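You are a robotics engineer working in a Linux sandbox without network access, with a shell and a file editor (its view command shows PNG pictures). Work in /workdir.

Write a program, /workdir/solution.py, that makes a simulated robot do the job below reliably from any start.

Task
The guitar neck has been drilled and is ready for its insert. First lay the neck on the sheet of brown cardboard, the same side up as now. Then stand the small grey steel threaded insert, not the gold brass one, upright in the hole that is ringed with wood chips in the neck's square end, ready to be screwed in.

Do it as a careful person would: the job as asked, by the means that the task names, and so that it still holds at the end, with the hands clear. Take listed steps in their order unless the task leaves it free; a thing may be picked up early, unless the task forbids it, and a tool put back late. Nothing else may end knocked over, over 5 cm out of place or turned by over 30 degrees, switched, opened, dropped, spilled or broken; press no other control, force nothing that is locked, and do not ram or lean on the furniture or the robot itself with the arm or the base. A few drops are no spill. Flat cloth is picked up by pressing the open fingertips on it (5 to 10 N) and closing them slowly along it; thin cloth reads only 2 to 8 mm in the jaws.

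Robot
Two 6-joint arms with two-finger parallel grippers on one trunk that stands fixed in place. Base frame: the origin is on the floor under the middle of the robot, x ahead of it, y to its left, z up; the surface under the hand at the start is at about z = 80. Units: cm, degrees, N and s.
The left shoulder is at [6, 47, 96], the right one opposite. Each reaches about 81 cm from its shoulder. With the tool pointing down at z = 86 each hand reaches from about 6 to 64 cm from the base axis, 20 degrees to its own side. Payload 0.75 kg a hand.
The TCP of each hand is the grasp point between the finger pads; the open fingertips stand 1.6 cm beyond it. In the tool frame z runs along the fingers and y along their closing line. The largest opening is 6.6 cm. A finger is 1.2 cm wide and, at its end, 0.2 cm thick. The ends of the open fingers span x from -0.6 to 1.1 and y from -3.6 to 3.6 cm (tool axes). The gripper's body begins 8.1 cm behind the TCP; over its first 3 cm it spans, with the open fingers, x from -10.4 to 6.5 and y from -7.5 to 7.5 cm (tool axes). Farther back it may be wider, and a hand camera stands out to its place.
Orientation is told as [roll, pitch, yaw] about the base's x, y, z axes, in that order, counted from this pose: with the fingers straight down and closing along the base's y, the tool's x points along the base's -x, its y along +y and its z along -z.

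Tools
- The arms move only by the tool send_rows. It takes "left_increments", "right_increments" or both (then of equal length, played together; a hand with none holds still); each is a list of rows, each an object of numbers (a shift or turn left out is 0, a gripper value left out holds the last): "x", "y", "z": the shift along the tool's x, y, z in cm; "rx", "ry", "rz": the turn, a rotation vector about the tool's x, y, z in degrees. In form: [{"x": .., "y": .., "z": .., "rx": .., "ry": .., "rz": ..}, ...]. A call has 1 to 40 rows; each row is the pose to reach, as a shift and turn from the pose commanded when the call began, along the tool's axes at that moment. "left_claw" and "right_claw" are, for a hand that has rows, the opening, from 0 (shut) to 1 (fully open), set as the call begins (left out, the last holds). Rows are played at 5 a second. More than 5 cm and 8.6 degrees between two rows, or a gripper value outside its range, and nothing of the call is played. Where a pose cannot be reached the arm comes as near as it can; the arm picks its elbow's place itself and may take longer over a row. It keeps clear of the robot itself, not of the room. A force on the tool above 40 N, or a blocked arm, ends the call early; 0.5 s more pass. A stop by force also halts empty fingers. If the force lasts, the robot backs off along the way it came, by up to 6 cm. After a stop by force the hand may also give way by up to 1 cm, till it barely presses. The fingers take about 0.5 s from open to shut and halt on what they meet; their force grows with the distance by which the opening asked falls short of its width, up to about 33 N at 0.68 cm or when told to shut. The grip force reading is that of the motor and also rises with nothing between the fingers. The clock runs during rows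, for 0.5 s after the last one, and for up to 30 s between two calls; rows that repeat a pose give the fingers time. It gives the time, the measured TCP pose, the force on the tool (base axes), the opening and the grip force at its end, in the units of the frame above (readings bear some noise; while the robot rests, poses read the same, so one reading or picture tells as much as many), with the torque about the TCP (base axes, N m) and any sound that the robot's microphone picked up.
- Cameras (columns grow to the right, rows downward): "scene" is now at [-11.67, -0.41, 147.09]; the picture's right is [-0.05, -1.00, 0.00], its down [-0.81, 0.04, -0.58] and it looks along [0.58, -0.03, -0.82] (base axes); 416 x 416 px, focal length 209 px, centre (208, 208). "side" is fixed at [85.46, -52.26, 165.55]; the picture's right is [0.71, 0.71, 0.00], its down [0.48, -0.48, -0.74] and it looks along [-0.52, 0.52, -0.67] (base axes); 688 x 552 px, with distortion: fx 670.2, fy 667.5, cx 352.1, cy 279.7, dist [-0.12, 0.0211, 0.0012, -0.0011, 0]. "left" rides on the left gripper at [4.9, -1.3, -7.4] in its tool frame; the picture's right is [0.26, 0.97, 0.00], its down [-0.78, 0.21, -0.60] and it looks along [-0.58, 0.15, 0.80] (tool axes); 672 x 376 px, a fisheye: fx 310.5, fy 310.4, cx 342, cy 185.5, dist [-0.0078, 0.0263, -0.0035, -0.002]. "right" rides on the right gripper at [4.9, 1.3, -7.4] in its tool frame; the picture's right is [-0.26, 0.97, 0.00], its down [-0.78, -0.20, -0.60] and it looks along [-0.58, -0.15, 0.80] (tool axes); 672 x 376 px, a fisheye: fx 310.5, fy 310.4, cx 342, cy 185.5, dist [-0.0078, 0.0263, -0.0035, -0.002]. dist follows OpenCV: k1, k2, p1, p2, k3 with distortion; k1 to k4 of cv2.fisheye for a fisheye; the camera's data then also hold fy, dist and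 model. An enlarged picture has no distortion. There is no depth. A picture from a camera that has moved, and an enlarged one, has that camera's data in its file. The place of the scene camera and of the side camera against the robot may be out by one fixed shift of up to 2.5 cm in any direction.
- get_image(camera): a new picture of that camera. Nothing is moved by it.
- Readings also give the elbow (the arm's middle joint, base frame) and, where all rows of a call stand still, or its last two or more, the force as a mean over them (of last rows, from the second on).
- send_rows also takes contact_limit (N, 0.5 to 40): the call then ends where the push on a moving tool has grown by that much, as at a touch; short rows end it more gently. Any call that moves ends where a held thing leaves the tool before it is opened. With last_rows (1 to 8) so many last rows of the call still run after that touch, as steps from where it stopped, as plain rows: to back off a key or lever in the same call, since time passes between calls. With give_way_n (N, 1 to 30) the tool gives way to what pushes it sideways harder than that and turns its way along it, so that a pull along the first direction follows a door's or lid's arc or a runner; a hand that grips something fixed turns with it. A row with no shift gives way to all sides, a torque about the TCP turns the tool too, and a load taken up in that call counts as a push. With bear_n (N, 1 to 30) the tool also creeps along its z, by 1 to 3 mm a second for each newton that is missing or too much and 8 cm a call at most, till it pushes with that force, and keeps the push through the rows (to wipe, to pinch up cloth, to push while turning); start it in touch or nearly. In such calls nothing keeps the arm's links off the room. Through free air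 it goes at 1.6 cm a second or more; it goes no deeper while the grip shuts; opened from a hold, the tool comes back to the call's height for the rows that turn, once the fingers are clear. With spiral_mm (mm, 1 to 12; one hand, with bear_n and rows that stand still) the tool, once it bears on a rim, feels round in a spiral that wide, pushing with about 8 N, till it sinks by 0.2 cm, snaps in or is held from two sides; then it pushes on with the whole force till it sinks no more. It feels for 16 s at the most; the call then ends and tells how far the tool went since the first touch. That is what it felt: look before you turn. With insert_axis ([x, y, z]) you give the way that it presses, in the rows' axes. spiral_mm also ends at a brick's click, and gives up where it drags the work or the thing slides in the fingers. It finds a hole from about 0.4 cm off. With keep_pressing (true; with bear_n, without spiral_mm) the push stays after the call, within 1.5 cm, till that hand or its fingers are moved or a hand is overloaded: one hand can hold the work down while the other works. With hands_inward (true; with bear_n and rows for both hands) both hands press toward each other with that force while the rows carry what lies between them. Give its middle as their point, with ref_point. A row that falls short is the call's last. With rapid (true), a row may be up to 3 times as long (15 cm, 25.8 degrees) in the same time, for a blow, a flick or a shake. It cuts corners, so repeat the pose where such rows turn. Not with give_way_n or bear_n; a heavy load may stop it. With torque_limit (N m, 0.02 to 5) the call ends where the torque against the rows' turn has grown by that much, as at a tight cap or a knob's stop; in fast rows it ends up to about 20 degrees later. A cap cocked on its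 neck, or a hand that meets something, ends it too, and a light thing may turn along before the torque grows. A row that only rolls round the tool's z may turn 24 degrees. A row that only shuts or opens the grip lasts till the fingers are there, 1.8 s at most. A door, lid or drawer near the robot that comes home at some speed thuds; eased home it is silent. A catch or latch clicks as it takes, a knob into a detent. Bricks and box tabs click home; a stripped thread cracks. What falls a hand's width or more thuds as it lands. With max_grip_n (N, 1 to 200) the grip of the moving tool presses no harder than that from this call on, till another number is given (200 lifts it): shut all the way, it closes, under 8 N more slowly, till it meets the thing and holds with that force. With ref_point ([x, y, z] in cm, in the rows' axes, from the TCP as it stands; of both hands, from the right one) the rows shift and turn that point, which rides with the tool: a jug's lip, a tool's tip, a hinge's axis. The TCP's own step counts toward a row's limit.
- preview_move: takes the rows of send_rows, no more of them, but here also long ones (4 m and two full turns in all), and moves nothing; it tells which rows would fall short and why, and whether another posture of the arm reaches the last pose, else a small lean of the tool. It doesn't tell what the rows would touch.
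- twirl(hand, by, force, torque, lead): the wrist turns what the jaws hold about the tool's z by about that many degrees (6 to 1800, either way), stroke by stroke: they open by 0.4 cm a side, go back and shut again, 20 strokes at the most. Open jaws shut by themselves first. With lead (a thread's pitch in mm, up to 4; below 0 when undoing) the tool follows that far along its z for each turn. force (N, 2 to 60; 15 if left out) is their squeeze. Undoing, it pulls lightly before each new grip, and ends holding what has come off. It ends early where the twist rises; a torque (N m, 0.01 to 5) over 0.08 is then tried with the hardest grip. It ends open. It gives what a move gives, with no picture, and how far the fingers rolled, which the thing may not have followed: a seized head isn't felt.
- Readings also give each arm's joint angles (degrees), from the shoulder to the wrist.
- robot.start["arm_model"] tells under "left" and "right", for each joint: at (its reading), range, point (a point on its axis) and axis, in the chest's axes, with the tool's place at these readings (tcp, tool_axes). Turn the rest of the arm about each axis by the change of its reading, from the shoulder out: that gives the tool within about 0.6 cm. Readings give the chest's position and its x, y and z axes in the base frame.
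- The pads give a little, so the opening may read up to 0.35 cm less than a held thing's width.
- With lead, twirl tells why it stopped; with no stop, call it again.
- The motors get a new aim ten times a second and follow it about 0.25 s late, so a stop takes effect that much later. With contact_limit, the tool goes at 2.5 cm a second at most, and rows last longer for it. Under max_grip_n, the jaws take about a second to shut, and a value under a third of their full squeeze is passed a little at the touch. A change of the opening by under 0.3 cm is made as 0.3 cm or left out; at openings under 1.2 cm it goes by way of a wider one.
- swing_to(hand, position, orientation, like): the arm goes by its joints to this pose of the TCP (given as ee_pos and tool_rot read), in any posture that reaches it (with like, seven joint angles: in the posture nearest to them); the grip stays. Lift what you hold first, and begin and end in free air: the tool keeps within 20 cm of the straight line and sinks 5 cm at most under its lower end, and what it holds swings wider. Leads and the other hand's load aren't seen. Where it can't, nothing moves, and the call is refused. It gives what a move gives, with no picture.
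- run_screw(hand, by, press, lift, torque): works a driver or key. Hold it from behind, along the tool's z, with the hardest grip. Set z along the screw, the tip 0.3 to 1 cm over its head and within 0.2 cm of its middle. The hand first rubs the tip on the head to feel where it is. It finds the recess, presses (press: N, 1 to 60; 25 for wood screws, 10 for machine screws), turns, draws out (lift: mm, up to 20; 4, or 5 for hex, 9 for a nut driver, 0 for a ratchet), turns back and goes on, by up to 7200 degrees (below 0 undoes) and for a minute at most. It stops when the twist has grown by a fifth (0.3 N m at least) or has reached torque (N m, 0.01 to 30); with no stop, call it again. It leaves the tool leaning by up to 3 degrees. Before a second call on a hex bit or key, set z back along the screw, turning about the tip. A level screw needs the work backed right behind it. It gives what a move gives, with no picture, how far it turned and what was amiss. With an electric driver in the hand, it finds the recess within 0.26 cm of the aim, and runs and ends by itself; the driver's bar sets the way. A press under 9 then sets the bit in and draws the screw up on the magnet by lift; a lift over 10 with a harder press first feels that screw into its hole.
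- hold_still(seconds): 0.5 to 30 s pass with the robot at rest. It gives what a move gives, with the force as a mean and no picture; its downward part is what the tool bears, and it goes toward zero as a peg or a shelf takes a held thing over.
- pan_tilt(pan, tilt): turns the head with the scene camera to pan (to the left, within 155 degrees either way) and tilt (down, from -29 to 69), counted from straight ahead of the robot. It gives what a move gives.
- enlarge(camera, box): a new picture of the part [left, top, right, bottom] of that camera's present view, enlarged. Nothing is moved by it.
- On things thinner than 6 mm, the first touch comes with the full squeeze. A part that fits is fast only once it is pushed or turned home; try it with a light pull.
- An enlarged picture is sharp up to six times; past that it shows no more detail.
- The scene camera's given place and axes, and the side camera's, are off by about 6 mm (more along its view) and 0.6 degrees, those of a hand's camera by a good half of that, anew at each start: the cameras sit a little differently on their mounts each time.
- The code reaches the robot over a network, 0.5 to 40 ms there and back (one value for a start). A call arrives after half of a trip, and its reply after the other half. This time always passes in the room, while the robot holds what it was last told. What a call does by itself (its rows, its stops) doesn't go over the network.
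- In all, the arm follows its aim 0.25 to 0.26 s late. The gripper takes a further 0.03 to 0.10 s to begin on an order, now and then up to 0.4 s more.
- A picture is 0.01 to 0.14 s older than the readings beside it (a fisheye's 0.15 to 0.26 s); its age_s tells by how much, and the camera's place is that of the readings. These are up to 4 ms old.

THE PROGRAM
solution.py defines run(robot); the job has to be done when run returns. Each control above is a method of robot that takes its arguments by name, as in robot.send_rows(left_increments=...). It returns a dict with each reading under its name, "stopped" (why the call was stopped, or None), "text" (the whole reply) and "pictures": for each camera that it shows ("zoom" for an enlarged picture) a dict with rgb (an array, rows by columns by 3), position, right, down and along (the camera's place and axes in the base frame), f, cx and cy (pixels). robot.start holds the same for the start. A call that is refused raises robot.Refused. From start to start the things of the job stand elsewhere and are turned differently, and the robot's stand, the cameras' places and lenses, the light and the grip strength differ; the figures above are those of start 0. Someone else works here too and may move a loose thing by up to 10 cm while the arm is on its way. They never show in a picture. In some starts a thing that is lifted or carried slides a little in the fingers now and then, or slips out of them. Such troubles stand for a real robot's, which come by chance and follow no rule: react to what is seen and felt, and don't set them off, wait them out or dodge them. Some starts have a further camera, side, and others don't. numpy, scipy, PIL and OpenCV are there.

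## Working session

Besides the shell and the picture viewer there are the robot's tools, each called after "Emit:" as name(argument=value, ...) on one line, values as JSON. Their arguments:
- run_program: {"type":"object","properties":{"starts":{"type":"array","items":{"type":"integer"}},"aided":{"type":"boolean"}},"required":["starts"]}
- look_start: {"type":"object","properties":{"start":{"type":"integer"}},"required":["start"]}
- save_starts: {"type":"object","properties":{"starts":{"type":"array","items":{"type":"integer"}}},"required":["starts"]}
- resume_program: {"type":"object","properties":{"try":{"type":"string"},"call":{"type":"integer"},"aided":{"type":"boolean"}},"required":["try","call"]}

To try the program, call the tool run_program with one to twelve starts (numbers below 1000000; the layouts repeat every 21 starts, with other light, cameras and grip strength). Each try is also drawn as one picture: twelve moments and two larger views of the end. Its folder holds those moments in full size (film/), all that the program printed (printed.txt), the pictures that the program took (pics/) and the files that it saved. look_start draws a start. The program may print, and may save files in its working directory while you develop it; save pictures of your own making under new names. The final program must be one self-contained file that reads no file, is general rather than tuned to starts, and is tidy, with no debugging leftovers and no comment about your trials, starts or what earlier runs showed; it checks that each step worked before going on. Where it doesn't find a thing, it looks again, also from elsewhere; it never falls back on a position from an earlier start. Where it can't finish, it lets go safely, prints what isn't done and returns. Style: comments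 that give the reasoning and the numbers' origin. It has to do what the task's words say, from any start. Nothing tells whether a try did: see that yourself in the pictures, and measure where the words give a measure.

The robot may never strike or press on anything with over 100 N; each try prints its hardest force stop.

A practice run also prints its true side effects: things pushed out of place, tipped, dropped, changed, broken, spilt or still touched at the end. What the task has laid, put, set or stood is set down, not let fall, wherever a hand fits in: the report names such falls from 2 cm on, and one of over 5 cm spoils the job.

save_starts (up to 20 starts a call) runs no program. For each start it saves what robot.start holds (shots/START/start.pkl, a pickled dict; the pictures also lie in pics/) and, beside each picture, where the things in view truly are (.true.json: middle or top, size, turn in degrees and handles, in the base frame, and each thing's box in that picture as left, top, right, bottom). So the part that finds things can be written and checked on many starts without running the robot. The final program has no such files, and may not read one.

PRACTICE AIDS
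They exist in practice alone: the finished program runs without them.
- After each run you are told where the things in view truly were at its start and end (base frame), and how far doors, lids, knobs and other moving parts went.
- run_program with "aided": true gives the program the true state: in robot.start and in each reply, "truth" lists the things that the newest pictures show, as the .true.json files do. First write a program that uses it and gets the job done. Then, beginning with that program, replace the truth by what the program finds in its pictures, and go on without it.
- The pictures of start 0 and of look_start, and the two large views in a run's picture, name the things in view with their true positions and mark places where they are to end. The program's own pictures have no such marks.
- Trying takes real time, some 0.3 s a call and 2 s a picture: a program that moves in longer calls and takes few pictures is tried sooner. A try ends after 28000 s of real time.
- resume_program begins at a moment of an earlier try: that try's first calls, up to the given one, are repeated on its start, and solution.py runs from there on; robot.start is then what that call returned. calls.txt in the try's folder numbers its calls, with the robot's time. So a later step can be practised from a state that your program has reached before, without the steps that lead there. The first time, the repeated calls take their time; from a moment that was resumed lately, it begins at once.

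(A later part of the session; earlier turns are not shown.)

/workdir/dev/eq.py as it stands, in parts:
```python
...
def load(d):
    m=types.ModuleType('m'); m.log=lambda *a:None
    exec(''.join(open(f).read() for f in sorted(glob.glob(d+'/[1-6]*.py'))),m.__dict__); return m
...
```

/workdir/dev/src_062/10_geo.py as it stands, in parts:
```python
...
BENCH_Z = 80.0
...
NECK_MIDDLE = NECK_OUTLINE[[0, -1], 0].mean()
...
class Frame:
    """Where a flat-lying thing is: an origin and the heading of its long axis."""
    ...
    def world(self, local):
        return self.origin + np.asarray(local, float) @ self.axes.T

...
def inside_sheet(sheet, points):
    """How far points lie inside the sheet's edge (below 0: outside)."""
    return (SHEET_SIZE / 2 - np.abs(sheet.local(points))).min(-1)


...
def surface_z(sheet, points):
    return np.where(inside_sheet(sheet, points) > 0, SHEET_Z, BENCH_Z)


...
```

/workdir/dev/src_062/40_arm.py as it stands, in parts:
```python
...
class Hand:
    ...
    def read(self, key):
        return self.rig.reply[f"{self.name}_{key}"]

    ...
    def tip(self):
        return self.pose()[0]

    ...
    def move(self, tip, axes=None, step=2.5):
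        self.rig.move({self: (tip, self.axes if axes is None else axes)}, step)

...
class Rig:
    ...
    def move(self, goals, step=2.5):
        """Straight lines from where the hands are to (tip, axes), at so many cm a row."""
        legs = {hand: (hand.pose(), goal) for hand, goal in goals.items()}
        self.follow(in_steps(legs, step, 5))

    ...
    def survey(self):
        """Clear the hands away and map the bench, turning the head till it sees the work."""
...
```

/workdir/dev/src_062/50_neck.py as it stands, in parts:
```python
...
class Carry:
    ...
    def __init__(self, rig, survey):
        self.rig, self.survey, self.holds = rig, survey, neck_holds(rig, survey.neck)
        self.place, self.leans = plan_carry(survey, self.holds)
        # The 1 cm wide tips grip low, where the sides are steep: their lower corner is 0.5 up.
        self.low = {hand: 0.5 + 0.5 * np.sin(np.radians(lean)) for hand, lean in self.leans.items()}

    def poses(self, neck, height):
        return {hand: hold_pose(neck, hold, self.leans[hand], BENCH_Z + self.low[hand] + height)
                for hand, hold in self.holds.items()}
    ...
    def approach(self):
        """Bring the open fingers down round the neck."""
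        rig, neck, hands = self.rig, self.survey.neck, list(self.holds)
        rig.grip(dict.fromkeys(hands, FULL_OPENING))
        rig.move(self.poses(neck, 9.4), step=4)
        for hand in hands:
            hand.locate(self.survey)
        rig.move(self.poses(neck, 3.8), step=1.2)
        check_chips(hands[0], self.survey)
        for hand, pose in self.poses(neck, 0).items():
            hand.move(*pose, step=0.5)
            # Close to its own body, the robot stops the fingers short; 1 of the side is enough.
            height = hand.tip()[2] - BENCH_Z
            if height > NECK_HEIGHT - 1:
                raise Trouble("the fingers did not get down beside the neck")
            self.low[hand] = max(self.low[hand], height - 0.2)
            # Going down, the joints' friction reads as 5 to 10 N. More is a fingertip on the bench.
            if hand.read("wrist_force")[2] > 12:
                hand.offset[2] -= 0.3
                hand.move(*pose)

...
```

View /workdir/v/m.png

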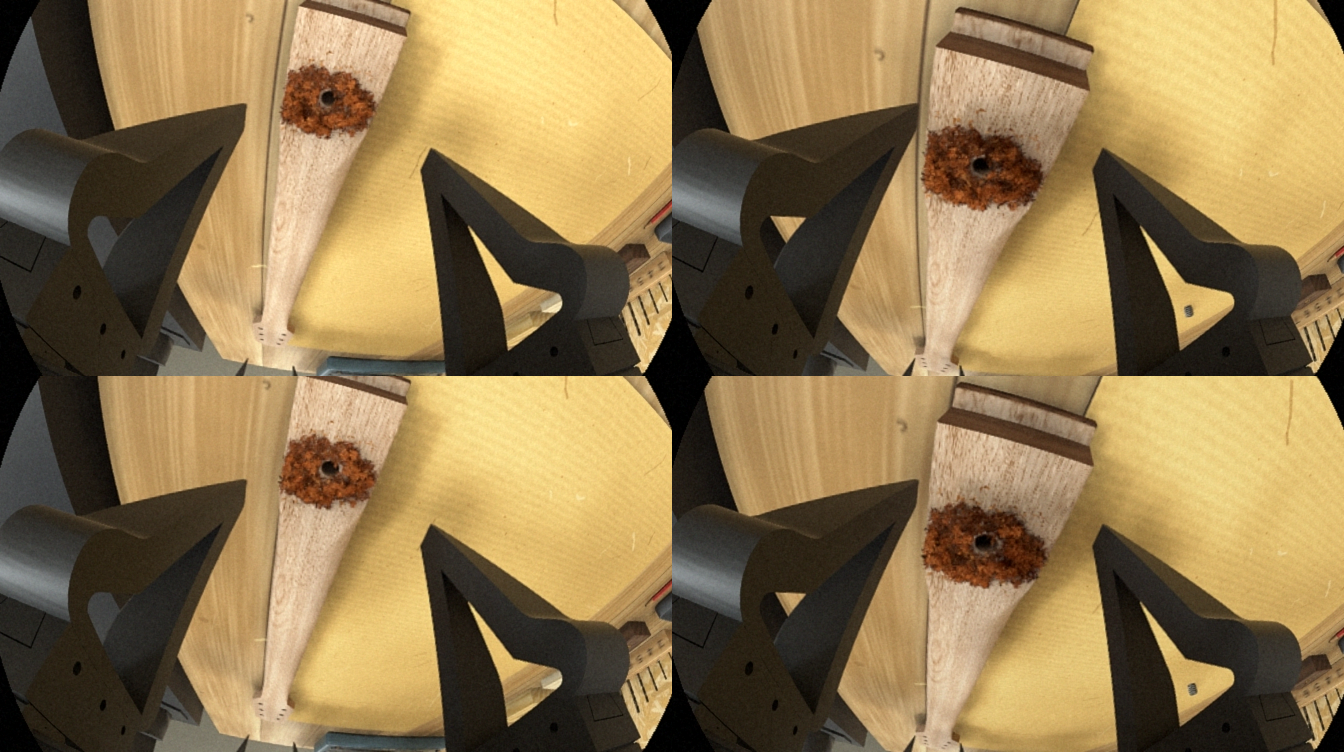

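```bash
cd /workdir; sed -n 120,145p src/10_geo.py; cat mk.sh; cat dev/m4.py; cat dev/final.py; cat src/dbg.py
```

```text
    def world(self, local):
        return self.origin + np.asarray(local, float) @ self.axes.T

    def local(self, points):
        return (np.asarray(points, float)[..., :2] - self.origin) @ self.axes


def inside_sheet(sheet, points):
    """How far points lie inside the sheet's edge (below 0: outside)."""
    return (SHEET_SIZE / 2 - np.abs(sheet.local(points))).min(-1)


def half_width(along):
    return np.interp(along, *NECK_OUTLINE.T)


def outside_neck(neck, points):
    """How far points lie from the neck's outline (below 0: on the neck)."""
    along, across = np.moveaxis(neck.local(points), -1, 0)
    beyond = np.maximum(NECK_OUTLINE[0, 0] - along, along - NECK_OUTLINE[-1, 0])
    return np.maximum(np.abs(across) - half_width(along), beyond)


def surface_z(sheet, points):
    return np.where(inside_sheet(sheet, points) > 0, SHEET_Z, BENCH_Z)

#!/bin/bash
cat src/[1-7]*.py src/dbg.py ${1:-dev/m3.py} > solution.py; python3 -m py_compile solution.py

real_run = run
class Resumed:
    def __init__(self, robot):
        self._r = robot
        start = dict(robot.start); log('keys', list(start))
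        start.update(robot.hold_still(seconds=1))
        start['pictures'] = {c: robot.get_image(camera=c)['pictures'][c] for c in ('left', 'right')}
        if 'arm_model' not in start: start['arm_model'] = ARM_MODEL
        self.start = start
    def __getattr__(self, k): return getattr(self._r, k)
def run(robot):
    try: real_run(Resumed(robot))
    except Exception:
        import traceback; log('Error', traceback.format_exc()[-700:].replace('\n', ' | '))
    finally: save()
ARM_MODEL = {'left': {'at': [50.58, 9.59, 0.0, 84.02, 0.02, 87.0, 50.43], 'range': [[-175.0, 175.0], [-104.0, 70.0], [0.0, 0.0], [2.0, 178.0], [-175.0, 175.0], [-105.0, 126.0], [-175.0, 175.0]], 'point': [[6.0, 47.0, -4.8], [6.0, 47.0, 0.0], [6.0, 47.0, 0.0], [12.9, 38.6, 28.59], [25.58, 23.18, 27.33], [31.92, 15.48, 26.7], [31.84, 15.56, 16.22]], 'axis': [[0.0, 0.0, -1.0], [0.7725, 0.635, 0.0], [0.0, 0.0, 0.0], [0.7725, 0.635, 0.0], [-0.6338, 0.7709, 0.063], [0.7725, 0.6351, -0.0004], [0.0071, -0.008, 0.9999]], 'slides': [False, False, False, False, False, False, False], 'tcp': [31.78, 15.64, 6.73], 'tool_axes': [[-1.0, 0.0017, 0.0063], [0.0018, 1.0, 0.008], [-0.0063, 0.008, -0.9999]]}, 'right': {'at': [52.31, 19.34, 0.0, 79.34, 0.16, 81.91, 52.18], 'range': [[-175.0, 175.0], [-104.0, 70.0], [0.0, 0.0], [2.0, 178.0], [-175.0, 175.0], [-105.0, 126.0], [-175.0, 175.0]], 'point': [[6.0, -47.0, -4.81], [6.0, -47.0, 0.0], [6.0, -47.0, 0.0], [15.51, -34.69, 26.33], [27.6, -19.04, 23.31], [33.64, -11.22, 21.8], [33.55, -11.29, 11.33]], 'axis': [[0.0, 0.0, 1.0], [-0.7914, 0.6113, 0.0], [0.0, 0.0, 0.0], [-0.7914, 0.6113, 0.0], [0.6043, 0.7823, -0.151], [-0.7911, 0.6117, 0.0027], [-0.0085, -0.0066, -0.9999]], 'slides': [False, False, False, False, False, False, False], 'tcp': [33.48, -11.35, 1.83], 'tool_axes':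 [[-1.0, -0.001, 0.0077], [-0.0011, 1.0, -0.0066], [-0.0077, -0.0066, -0.9999]]}}
"""Build the clean solution.py: the sources without their debugging statements."""
import ast, glob, re, sys
text = ''.join(open(f).read() for f in sorted(glob.glob('src/[1-7]*.py')))
lines = text.split('\n'); drop = set()
def debug(n):
    if isinstance(n, ast.Expr) and isinstance(n.value, ast.Call) and getattr(n.value.func, 'id', '') in ('log', 'tell', 'dump', 'keep'):
        return True
    return isinstance(n, ast.For) and all(debug(b) for b in n.body)
for n in ast.walk(ast.parse(text)):
    if debug(n): drop |= set(range(n.lineno - 1, n.end_lineno))
out = '\n'.join(l for i, l in enumerate(lines) if i not in drop)
assert not re.search(r'(?<![\w.])(log|tell|dump|keep)\(', out)
compile(out, 'x', 'exec')
open(sys.argv[1] if len(sys.argv) > 1 else 'solution.py', 'w').write(out)
print(len(out.split('\n')), 'lines;', sum(len(l) > 100 for l in out.split('\n')), 'over 100')


import pickle
np.set_printoptions(precision=2, suppress=True, linewidth=200)
LOG = []
OUT = open('log.txt', 'w')
def log(*a): print(*a, file=OUT, flush=True)
DUMP = []
def dump(*a): DUMP.append([vars(x).copy() if isinstance(x, View) else x for x in a])
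def keep(rig, tag, picture):
    LOG.append(dict(tag=tag, pic=picture, r={k: v for k, v in rig.reply.items() if k not in ('pictures', 'text')},
                    cal={h.name: (h.twist.copy(), h.offset.copy(), h.mount) for h in rig.hands}))
    return picture
def save(): pickle.dump(LOG, open('log.pkl', 'wb'))
def tell(rig, tag):
    if 'truth' in rig.robot.start:
        T = {}
        for c in (['scene'] if tag in ('survey', 'end', 'trouble') else []) + [h.name for h in rig.hands if h.read('opening') < 4]:
            T.update({t['name']: t for t in rig.robot.get_image(camera=c)['truth']})
        log('TRUTH', tag, [(t['name'].split()[0], t.get('centre', t.get('top')), t.get('yaw'), t.get('tilt')) for t in T.values() if t['name'].split()[0] in ('guitar', 'steel', 'brass', 'neck')])
def save():
    pickle.dump(LOG, open('log.pkl', 'wb')); pickle.dump(DUMP, open('dump.pkl', 'wb'))
_picture, _enlarge = Rig.picture, Rig.enlarge
Rig.picture = lambda self, camera: keep(self, camera, _picture(self, camera))
Rig.enlarge = lambda self, camera, *a: keep(self, camera + '_zoom', _enlarge(self, camera, *a))
```

```bash
cd /workdir; python3 - <<'E'
p='src/50_neck.py'; s=open(p).read()
old='''        # The 1 cm wide tips grip low, where the sides are steep: their lower corner is 0.5 up.
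        self.low = {hand: 0.5 + 0.5 * np.sin(np.radians(lean)) for hand, lean in self.leans.items()}

    def poses(self, neck, height):
'''
new='''        self.ground, self.low = {}, {}      # what the neck lies on, and the tips' height over that
        for hand, (along, _) in self.holds.items():
            # The sheet may lie under the neck, or only under one of the open fingers.
            under = surface_z(survey.sheet, survey.neck.world([[along, y] for y in (0, -3.6, 3.6)]))
            # The 1 cm wide tips grip low, where the sides are steep: their lower corner is 0.5 up.
            tips = under.max() + 0.5 + 0.5 * np.sin(np.radians(self.leans[hand]))
            self.ground[hand], self.low[hand] = under[0], tips - under[0]

    def poses(self, neck, height):
        """Where the hands are when they hold the neck at this place, so high over the bench."""
'''
assert old in s; s=s.replace(old,new)
old='''        for hand, pose in self.poses(neck, 0).items():
            hand.move(*pose, step=0.5)
            # Close to its own body, the robot stops the fingers short; 1 of the side is enough.
            height = hand.tip()[2] - BENCH_Z
'''
new='''        for hand, ground in self.ground.items():
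            pose = self.poses(neck, ground - BENCH_Z)[hand]
            hand.move(*pose, step=0.5)
            # Close to its own body, the robot stops the fingers short; 1 of the side is enough.
            height = hand.tip()[2] - ground
'''
assert old in s; s=s.replace(old,new)
open(p,'w').write(s)
E
cat dev/m3.py; ./mk.sh dev/m4.py; awk 'length>100' src/50_neck.py | cut -c1-60; ls shots | wc -l; ls shots/0; python3 - <<'E'
import json,glob
print(open('/workdir/shots/0/pics/000_scene.true.json').read()[:1500] if glob.glob('/workdir/shots/0/pics/000_scene.true.json') else glob.glob('/workdir/shots/0/**',recursive=True))
E
```

```text
real_run = run
def run(robot):
    try: real_run(robot)
    except Exception:
        import traceback; log('Error', traceback.format_exc()[-700:].replace('\n', ' | '))
    finally: save()
40
pics
start.pkl
{"time_s": 0.0, "things": [{"name": "guitar neck", "centre": [26.2, -9.5, 81.3], "size": [64.1, 7.4, 2.7], "yaw": -92.0, "tilt": 0, "foot_top_z": [80.0, 82.7], "box": [140, 213, 323, 233]}, {"name": "cardboard sheet", "centre": [58.2, 0.2, 80.2], "size": [78.0, 35.0, 0.4], "yaw": 88.0, "tilt": 0, "foot_top_z": [80.0, 80.4], "box": [104, 138, 297, 196]}, {"name": "steel threaded insert", "centre": [49.0, -8.6, 81.0], "size": [1.2, 1.2, 1.3], "yaw": 88.0, "tilt": 0, "foot_top_z": [80.4, 81.7]}, {"name": "neck heel hole", "top": [27.3, 16.8, 80.9], "size": [1.1, 1.1], "yaw": -92.0}, {"name": "brass threaded insert", "centre": [49.2, 1.4, 81.0], "size": [1.2, 1.2, 1.3], "yaw": 88.0, "tilt": 0, "foot_top_z": [80.4, 81.7]}]}
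```

```bash
cd /workdir; python3 - <<'E'
import json,glob,numpy as np
exec(open('src/10_geo.py').read())
for s in range(21):
    T={t['name']:t for t in json.load(open(f'shots/{s}/pics/000_scene.true.json'))['things']}
    try:
        sh=Frame(T['cardboard sheet']['centre'],T['cardboard sheet']['yaw']); n=T['guitar neck']
    except KeyError as e: print(s,'missing',e); continue
    f=Frame(n['centre'],n['yaw']); f=Frame(f.world([-NECK_MIDDLE,0]),n['yaw'])
    print(s,[round(float(inside_sheet(sh,f.world([[a,y] for y in(-3.6,3.6)])).max()),1) for a in(-3,38.5)])
E
```

```text
0 [-10.7, -10.7]
1 [-4.7, -5.4]
2 [-11.1, -9.0]
3 [-3.1, -3.1]
4 [-3.4, -4.1]
5 [-10.6, -5.6]
6 [-10.9, -10.2]
7 [-5.6, -9.2]
8 [-2.0, -2.7]
9 [-2.9, -8.0]
10 [-6.3, -2.0]
11 [-14.0, -9.7]
12 [-2.9, -1.4]
13 [-3.5, -7.1]
14 [-2.5, -6.9]
15 [-3.7, -7.4]
16 [-5.3, -5.3]
17 [-6.6, -6.6]
18 [-11.1, -6.8]
19 [-14.1, -6.9]
20 [-6.5, -7.2]
```

Emit:
resume_program(try="063_start305", call=112)

```text
start 305: the program ran to its end; ended at 410 s after 172 calls; force stops 0; side effects: none; picture: runs/064_start305/film.png
truly, at the start (base frame, cm): guitar neck middle [24.1, -24.3, 81.3], turned -87.0 degrees; cardboard sheet middle [57.0, -4.4, 80.2], turned -93.0 degrees; steel threaded insert middle [66.4, 4.1, 81.0], turned -93.0 degrees; neck heel hole top [22.6, 2.0, 80.9], turned -87.0 degrees; brass threaded insert middle [65.9, -5.8, 81.0], turned -93.0 degrees; plywood board middle [62.6, -60.1, 97.8], turned -90.0 degrees; grip mat middle [63.5, -61.5, 97.2], its own corners [[50.2, -41.0, 97.2], [50.2, -81.1, 97.2], [71.0, -82.3, 97.2], [80.0, -41.0, 97.2]], 100% lying open; drill press table middle [64.5, -60.6, 95.4], slid to 0.0 (shut 0.0, open 4.0); quill lock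 lever middle [63.9, -52.4, 128.0], turned to 70.0 degrees (shut 0.0, open 70.0); drill chuck middle [65.0, -60.0, 118.1], turned to 0.0 degrees (shut 0.0, open 360.0)
truly, at the end (base frame, cm): guitar neck middle [47.7, -3.9, 81.7], turned -94.0 degrees; cardboard sheet middle [56.8, -4.5, 80.2], turned -93.0 degrees; steel threaded insert middle [49.4, 22.4, 83.7], turned -114.0 degrees; neck heel hole top [49.4, 22.4, 81.3], turned -94.0 degrees; black neck bolt middle [35.0, 60.0, 83.6], turned -90.0 degrees; mahogany trial block middle [35.0, 60.0, 81.4], turned -90.0 degrees; long hex key middle [48.3, 65.0, 81.0], turned -90.0 degrees; vise jaw middle [20.8, 78.0, 85.8], slid to 8.0 (shut 0.0, open 9.0); plywood board middle [62.6, -60.1, 97.8], turned -90.0 degrees; drill chuck middle [65.0, -60.0, 118.1], turned to 0.0 degrees (shut 0.0, open 360.0); grip mat middle [63.5, -61.5, 97.2], its own corners [[50.2, -41.0, 97.2], [50.2, -81.1, 97.2], [71.0, -82.3, 97.2], [80.0, -41.0, 97.2]], 100% lying open; quill lock lever middle [63.9, -52.4, 128.0], turned to 70.0 degrees (shut 0.0, open 70.0); drill press table middle [64.5, -60.6, 95.4], slid to 0.0 (shut 0.0, open 4.0); vise handle middle [12.1, 78.0, 84.0], turned to 7200.0 degrees (shut 0.0, open 8100.0); drill quill middle [65.0, -60.0, 128.9], slid to 0.0 (shut 0.0, open 6.0)
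truly, parts that move: drill press table slides from 0 (shut) to 40 (open) mm: 0 at the start, 0 to 0 on the way, 0 at the end; quill lock lever turns from 0 (shut) to 70 (open) degrees: 70 at the start, 70 to 70 on the way, 70 at the end; drill chuck turns from 0 (shut) to 360 (open) degrees: 0 at the start, 0 to 0 on the way, 0 at the end; vise jaw slides from 0 (shut) to 90 (open) mm: 80 at the start, 80 to 80 on the way, 80 at the end; drill press switch turns from -25 (shut) to 25 (open) degrees: -25 at the start, -25 to -25 on the way, -25 at the end; drill quill slides from 0 (shut) to 60 (open) mm: 0 at the start, 0 to 0 on the way, 0 at the end; vise handle turns from 0 (shut) to 8100 (open) degrees: 7200 at the start, 7200 to 7200 on the way, 7200 at the end; left bench drawer slides from 0 (shut) to 340 (open) mm: 0 at the start, 0 to 0 on the way, 0 at the end
Looking again: a move was cut short: stopped in row 8 (left hand): the held thing left the tool; the commanded pose is now the measured one.
```

```bash
cd /workdir; cut -c1-190 runs/064_start305/log.txt | head -90
```

```text
keys ['stopped', 'text', 'time_s', 'left_ee_pos', 'left_tool_rot', 'left_wrist_force', 'left_moment', 'left_opening', 'left_grasp_force', 'left_joint angles', 'left_elbow', 'right_ee_pos', '
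survey neck [38.59 23.09] -92.2404904662628 sheet [55.65 -3.85] 87.0 steel [65.47  4.49 80.4 ] [64.86 -5.45 80.4 ] 1.015669016152974
grip [('left', 6.58, 0.1, array([ 26.78,  47.99, 107.85]))]
   left at [41.37 16.96 94.09] miss [-0.05  0.04 -0.31] [ 0.01 -0.14 -0.08] F [-15.7, 13.3, -4.1] 6.58
left seat [ 0.44  0.11 -0.42] 0.6
left locate 0.56 [-2.76  2.05  4.06] [-0.52  0.22  0.12]
grip [('right', 6.6, 0.1, array([ 26.68, -47.97, 107.89]))]
   right at [ 39.51 -22.91  94.33] miss [ 0.18  0.12 -0.07] [-0.08 -0.06 -0.06] F [-12.4, -10.3, -3.0] 6.6
right seat [-0.01  0.14  0.27] 0.66
right locate 0.68 [-1.52  0.04 -1.73] [-0.49  0.66 -0.11]
plan 1.0250000000000001 [48.54 23.01] -92.99999999999997 [np.int64(10), np.int64(10)]
grip [('left', 6.58, 0.2, array([40.9 , 16.93, 94.24])), ('right', 6.6, 0.1, array([ 39.16, -22.07,  94.31]))]
   left at [38.85 26.03 90.48] miss [ 0.13 -0.06  0.09] [0.   0.06 0.26] F [15.5, -9.4, -0.6] 6.58
   right at [ 37.18 -15.39  90.45] miss [ 0.09 -0.    0.06] [-0.12  0.11  0.13] F [2.3, 1.4, 5.9] 6.6
left locate 0.64 [-0.58 -0.47  1.05] [ 0.13 -0.21  0.14]
right locate 0.8 [0.13 0.12 0.38] [-0.07 -0.01 -0.02]
   left at [38.76 26.1  84.78] miss [ 0.05  0.01 -0.  ] [-0.19  0.01  0.11] F [3.1, -2.1, 6.0] 6.58
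   right at [ 37.02 -15.36  84.79] miss [-0.07  0.02  0.01] [ 0.   -0.08  0.05] F [3.4, 2.3, 6.3] 6.6
chips [38.29 22.64 82.7 ] 0.25805613 [38.14 22.04 82.7 ] 0.27391055
   left at [38.8  25.94 80.89] miss [ 0.09 -0.14 -0.09] [ 0.11  0.08 -0.11] F [2.1, -0.3, 7.0] 6.58
   right at [ 37.24 -15.43  80.92] miss [ 0.15 -0.04 -0.06] [-0.2  -0.17  0.13] F [2.8, 3.7, 5.9] 6.6
grip [('left', 5.61, 27.2, array([38.77, 25.95, 80.75])), ('right', 4.32, 28.1, array([ 37.24, -15.42,  80.89]))]
STOP stopped in row 8 (left hand): the held thing left the tool; the commanded pose is now the measured one [('left', array([38.74, 26.13, 84.48]), 0.0, [29.7, 15.0, 0.0, 111.0, 6.7, 50.4, -
   right at [ 36.81 -15.66  80.9 ] miss [-0.16 -0.19 -0.08] [-0.39  0.31 -0.25] F [4.3, 2.1, 12.4] 4.32
   left at [38.74 26.13 84.48] miss [0. 0. 0.] [0. 0. 0.] F [-0.5, 0.6, 1.0] 0.0
   right at [ 36.82 -15.65  80.91] miss [0.01 0.01 0.01] [0. 0. 0.] F [2.9, 2.8, 4.3] 4.32
grip [('left', 6.58, 0.1, array([38.74, 26.14, 84.47])), ('right', 6.6, 0.2, array([ 36.81, -15.66,  80.9 ]))]
   left at [38.8  26.18 84.74] miss [ 0.06  0.04 -0.26] [0.12 0.41 0.23] F [-2.1, 0.3, -10.3] 6.58
   right at [ 36.77 -15.74  84.81] miss [-0.04 -0.08 -0.19] [-0.29  0.11  0.02] F [-1.8, -1.7, -9.8] 6.6
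TROUBLE a move was cut short: stopped in row 8 (left hand): the held thing left the tool; the commanded pose is now the measured one
   left at [38.68 26.29 93.69] miss [-0.11  0.11 -0.31] [0.32 0.41 0.33] F [-0.9, 0.0, -10.4] 6.58
   right at [ 36.89 -15.62  93.96] miss [ 0.01  0.05 -0.04] [-0.19  0.21  0.03] F [-1.3, -2.1, -10.3] 6.6
survey neck [38.58 23.06] -92.91919639913792 sheet [55.6  -3.69] 86.5 steel [65.38  4.69 80.4 ] [64.79 -5.24 80.4 ] 0.9996658718599195
plan 1.0250000000000001 [48.73 23.23] -93.49999999999997 [np.int64(10), np.int64(10)]
grip [('left', 6.58, 0.1, array([ 26.33,  47.84, 108.12])), ('right', 6.6, 0.1, array([ 26.24, -47.39, 107.78]))]
   left at [38.7  25.87 90.35] miss [-0.03 -0.18 -0.03] [0.1  0.06 0.17] F [-12.7, 9.2, -0.9] 6.58
   right at [ 36.69 -15.47  90.21] miss [ 0.07 -0.08 -0.17] [-0.09  0.1  -0.13] F [-11.1, -11.1, -0.8] 6.6
left locate 0.64 [0.03 0.01 0.01] [-0.08  0.2  -0.02]
right locate 0.79 [ 0.04  0.01 -0.  ] [-0.05  0.22 -0.  ]
   left at [38.79 25.96 84.87] miss [ 0.06 -0.1   0.08] [ 0.01 -0.24  0.03] F [2.5, -1.7, 6.6] 6.58
   right at [ 36.7  -15.44  84.79] miss [ 0.08 -0.06  0.  ] [-0.06 -0.08 -0.07] F [3.5, 3.1, 6.3] 6.6
chips [38.28 22.61 82.7 ] 0.25457388 [37.98 22.01 82.7 ] 0.27220377
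   left at [38.86 26.09 81.13] miss [0.13 0.03 0.14] [-0.09 -0.23  0.03] F [3.0, -2.3, 6.2] 6.58
   right at [ 36.6  -15.27  81.02] miss [-0.02  0.11  0.03] [-0.06  0.01 -0.25] F [3.5, 2.4, 6.5] 6.6
grip [('left', 5.61, 28.0, array([38.83, 26.14, 81.  ])), ('right', 4.32, 28.4, array([ 36.58, -15.28,  80.95]))]
   left at [38.66 26.11 84.14] miss [-0.07  0.05 -0.25] [-0.17  0.09  0.38] F [-0.2, 0.3, -12.1] 5.61
   right at [ 36.57 -15.37  84.1 ] miss [-0.05  0.02 -0.29] [-0.14  0.23  0.28] F [-3.3, -2.0, -12.5] 4.32
   left at [39.08 26.2  84.25] miss [-0.16  0.1  -0.16] [0.13 0.08 0.41] F [-14.9, 6.8, -1.9] 5.59
   right at [ 37.   -15.25  84.16] miss [-0.1   0.1  -0.28] [-0.24  0.23  0.31] F [-13.1, -10.4, -1.8] 4.32
   left at [39.78 26.3  84.21] miss [-0.18  0.15 -0.16] [0.14 0.17 0.43] F [-14.6, 6.0, -1.6] 5.59
   right at [ 37.75 -15.16  84.14] miss [-0.04  0.14 -0.32] [-0.24  0.33  0.27] F [-14.3, -9.9, -3.9] 4.32
   left at [41.3  26.18 84.25] miss [ 0.02 -0.02 -0.11] [ 0.01 -0.07 -0.36] F [-14.9, 6.2, -1.6] 5.54
   right at [ 39.04 -15.26  84.13] miss [-0.02 -0.02 -0.36] [-0.42  0.62 -0.01] F [-13.1, -9.6, -2.2] 4.3
   left at [44.78 26.27 84.17] miss [-0.06  0.05 -0.15] [ 0.01  0.02 -0.27] F [-16.6, 4.6, -1.7] 5.54
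   right at [ 42.26 -15.1   83.95] miss [-0.21  0.12 -0.57] [-0.42  0.62 -0.1 ] F [-15.7, -9.0, -3.5] 4.3
   left at [48.83 26.14 84.2 ] miss [-0.08 -0.08 -0.13] [-0.09  0.03  0.06] F [-18.3, 6.4, -1.5] 5.54
   right at [ 46.17 -15.21  84.13] miss [-0.21 -0.01 -0.53] [-0.32  0.61 -0.07] F [-18.2, -9.8, -3.6] 4.3
   left at [49.01 26.1  81.78] miss [ 0.09 -0.12  0.69] [ 0.08 -0.48 -0.05] F [1.5, 0.4, 14.4] 5.53
   right at [ 46.34 -15.21  81.22] miss [-0.04 -0.01  0.13] [ 0.07  0.48 -0.29] F [4.5, 3.3, 12.0] 4.3
   left at [49.01 26.07 81.79] miss [ 0.   -0.03  0.01] [0. 0. 0.] F [-11.6, 5.8, -2.4] 5.53
   right at [ 46.33 -15.23  81.24] miss [-0.01 -0.02  0.02] [-0.09  0.1   0.02] F [-11.3, -7.3, -3.1] 4.3
grip [('left', 6.6, 0.1, array([49.03, 26.04, 81.82])), ('right', 6.6, 0.1, array([ 46.39, -15.15,  81.26]))]
   left at [49.12 26.09 85.07] miss [0.09 0.05 0.07] [-0.11 -0.01 -0.3 ] F [0.0, -0.7, -8.7] 6.6
   right at [ 46.52 -15.16  85.18] miss [ 0.13 -0.01  0.18] [-0.01 -0.19  0.17] F [-3.4, -1.1, -7.6] 6.6
   left at [49.06 26.33 93.88] miss [-0.06  0.24 -0.12] [-0.1  -0.09  0.12] F [-2.4, 0.5, -10.3] 6.6
   right at [ 46.67 -15.28  94.1 ] miss [ 0.06 -0.17  0.1 ] [-0.01 -0.1   0.08] F [-3.4, -1.3, -9.0] 6.6
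survey neck [48.93 23.12] -94.27802919451771 sheet [55.6  -3.69] 86.5 steel [65.44  4.65 80.4 ] [64.88 -5.25 80.4 ] 1.0012307173584292
direct 89.26592938454846 30.000000000000004
staged 6.802624518221003 left 54.0 [61.1  23.31 80.4 ]
grip [('left', 2.99, 0.2, array([ 26.23,  48.08, 108.12]))]
   left at [64.65  5.41 89.81] miss [-0.07  0.25 -0.26] [ 0.1   0.21 -0.12] F [-21.7, 15.0, 1.8] 2.99
   left at [65.57  4.55 84.96] miss [-0.14  0.09 -0.11] [ 0.12  0.32 -0.21] F [-23.8, 15.4, 4.6] 2.99
socket [ 0.02 -1.35 -0.23] [-0.82 -1.27] 0.72 0
   left at [65.7   4.53 82.58] miss [-0.    0.07 -0.08] [ 0.06  0.23 -0.1 ] F [-25.2, 19.0, 5.7] 2.99
socket [-0.07 -0.01  0.19] [-0.52 -0.26] 0.75 0
   left at [65.66  4.52 81.72] miss [-0.05  0.06 -0.04] [0.13 0.05 0.1 ] F [6.3, -4.3, 4.5] 2.99
   left at [65.74  4.46 81.07] miss [ 0.03 -0.01  0.01] [ 0.06  0.23 -0.15] F [-26.0, 19.2, 4.9] 2.99
   left at [65.76  4.49 81.06] miss [ 0.01  0.03 -0.01] [ 0.13 -0.12  0.04] F [13.5, -8.3, -3.1] 2.99
grip [('left', 1.12, 18.6, array([65.63,  4.55, 80.9 ]))]
held [0.53 0.   0.13] 0.0
   left at [65.44  4.62 82.02] miss [-0.19  0.07 -0.29] [ 0.36  0.47 -0.14] F [26.8, -21.5, -9.0] 1.12
   left at [61.27 23.15 82.15] miss [ 0.05  0.01 -0.16] [0.32 0.06 0.11] F [17.1, -5.7, -10.3] 1.12
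held [0.53 0.   0.13] 1.4344429287205278
   left at [61.23 23.2  81.39] miss [-0.07  0.09 -0.11] [ 0.16 -0.11 -0.06] F [3.8, -2.2, 3.7] 1.12
   left at [61.12 23.16 80.74] miss [-0.1   0.02 -0.07] [-0.02 -0.   -0.09] F [5.6, -0.3, 4.5] 1.12
   left at [61.19 23.14 80.44] miss [-0.04 -0.   -0.06] [ 0.15  0.09 -0.21] F [-17.0, 5.0, 8.0] 1.12
   left at [61.32 23.08 80.43] miss [ 0.09 -0.06  0.32] [-0.13 -0.2  -0.01] F [-17.0, 5.6, 9.4] 1.12
   left at [61.29 23.09 80.42] miss [-0.02  0.01 -0.01] [-0.05  0.32  0.18] F [-0.7, -0.6, -1.1] 1.1
grip [('left', 3.01, 0.0, array([61.44, 23.2 , 80.51]))]
   left at [61.22 21.75 83.25] miss [-0.14  0.01 -0.29] [-0.   -0.01 -0.2 ] F [16.8, -5.5, -10.2] 3.01
```

```bash
cd /workdir; python3 dev/final.py; python3 dev/lint.py solution.py | head -2; diff solution.py dev/final_062.py; cp solution.py dev/final_065.py; cp -r src dev/src_065
for f in $(grep -l "left the tool" runs/*/log.txt); do awk -v f=$f '/^grip/{g=$0} /^STOP.*left the tool/{print f, substr(g,1,24)}' $f; done | awk '{print $4}' | sort | uniq -c | sort -k2 -n | head -30
```

```text
1747 lines; 0 over 100
unused ['_', 'run'] attrs set()
undefined set()
1192,1198c1192,1193
<         self.ground, self.low = {}, {}      # what the neck lies on, and the tips' height over that
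<         for hand, (along, _) in self.holds.items():
<             # The sheet may lie under the neck, or only under one of the open fingers.
<             under = surface_z(survey.sheet, survey.neck.world([[along, y] for y in (0, -3.6, 3.6)]))
<             # The 1 cm wide tips grip low, where the sides are steep: their lower corner is 0.5 up.
<             tips = under.max() + 0.5 + 0.5 * np.sin(np.radians(self.leans[hand]))
<             self.ground[hand], self.low[hand] = under[0], tips - under[0]
---
>         # The 1 cm wide tips grip low, where the sides are steep: their lower corner is 0.5 up.
>         self.low = {hand: 0.5 + 0.5 * np.sin(np.radians(lean)) for hand, lean in self.leans.items()}
1201d1195
<         """Where the hands are when they hold the neck at this place, so high over the bench."""
1223,1224c1217
<         for hand, ground in self.ground.items():
<             pose = self.poses(neck, ground - BENCH_Z)[hand]
---
>         for hand, pose in self.poses(neck, 0).items():
1227c1220
<             height = hand.tip()[2] - ground
---
>             height = hand.tip()[2] - BENCH_Z
      8 5.5,
     20 5.51,
     34 5.52,
      7 5.53,
      1 5.55,
      1 5.56,
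      1 5.59,
      1 5.61,
      1 6.6,
```

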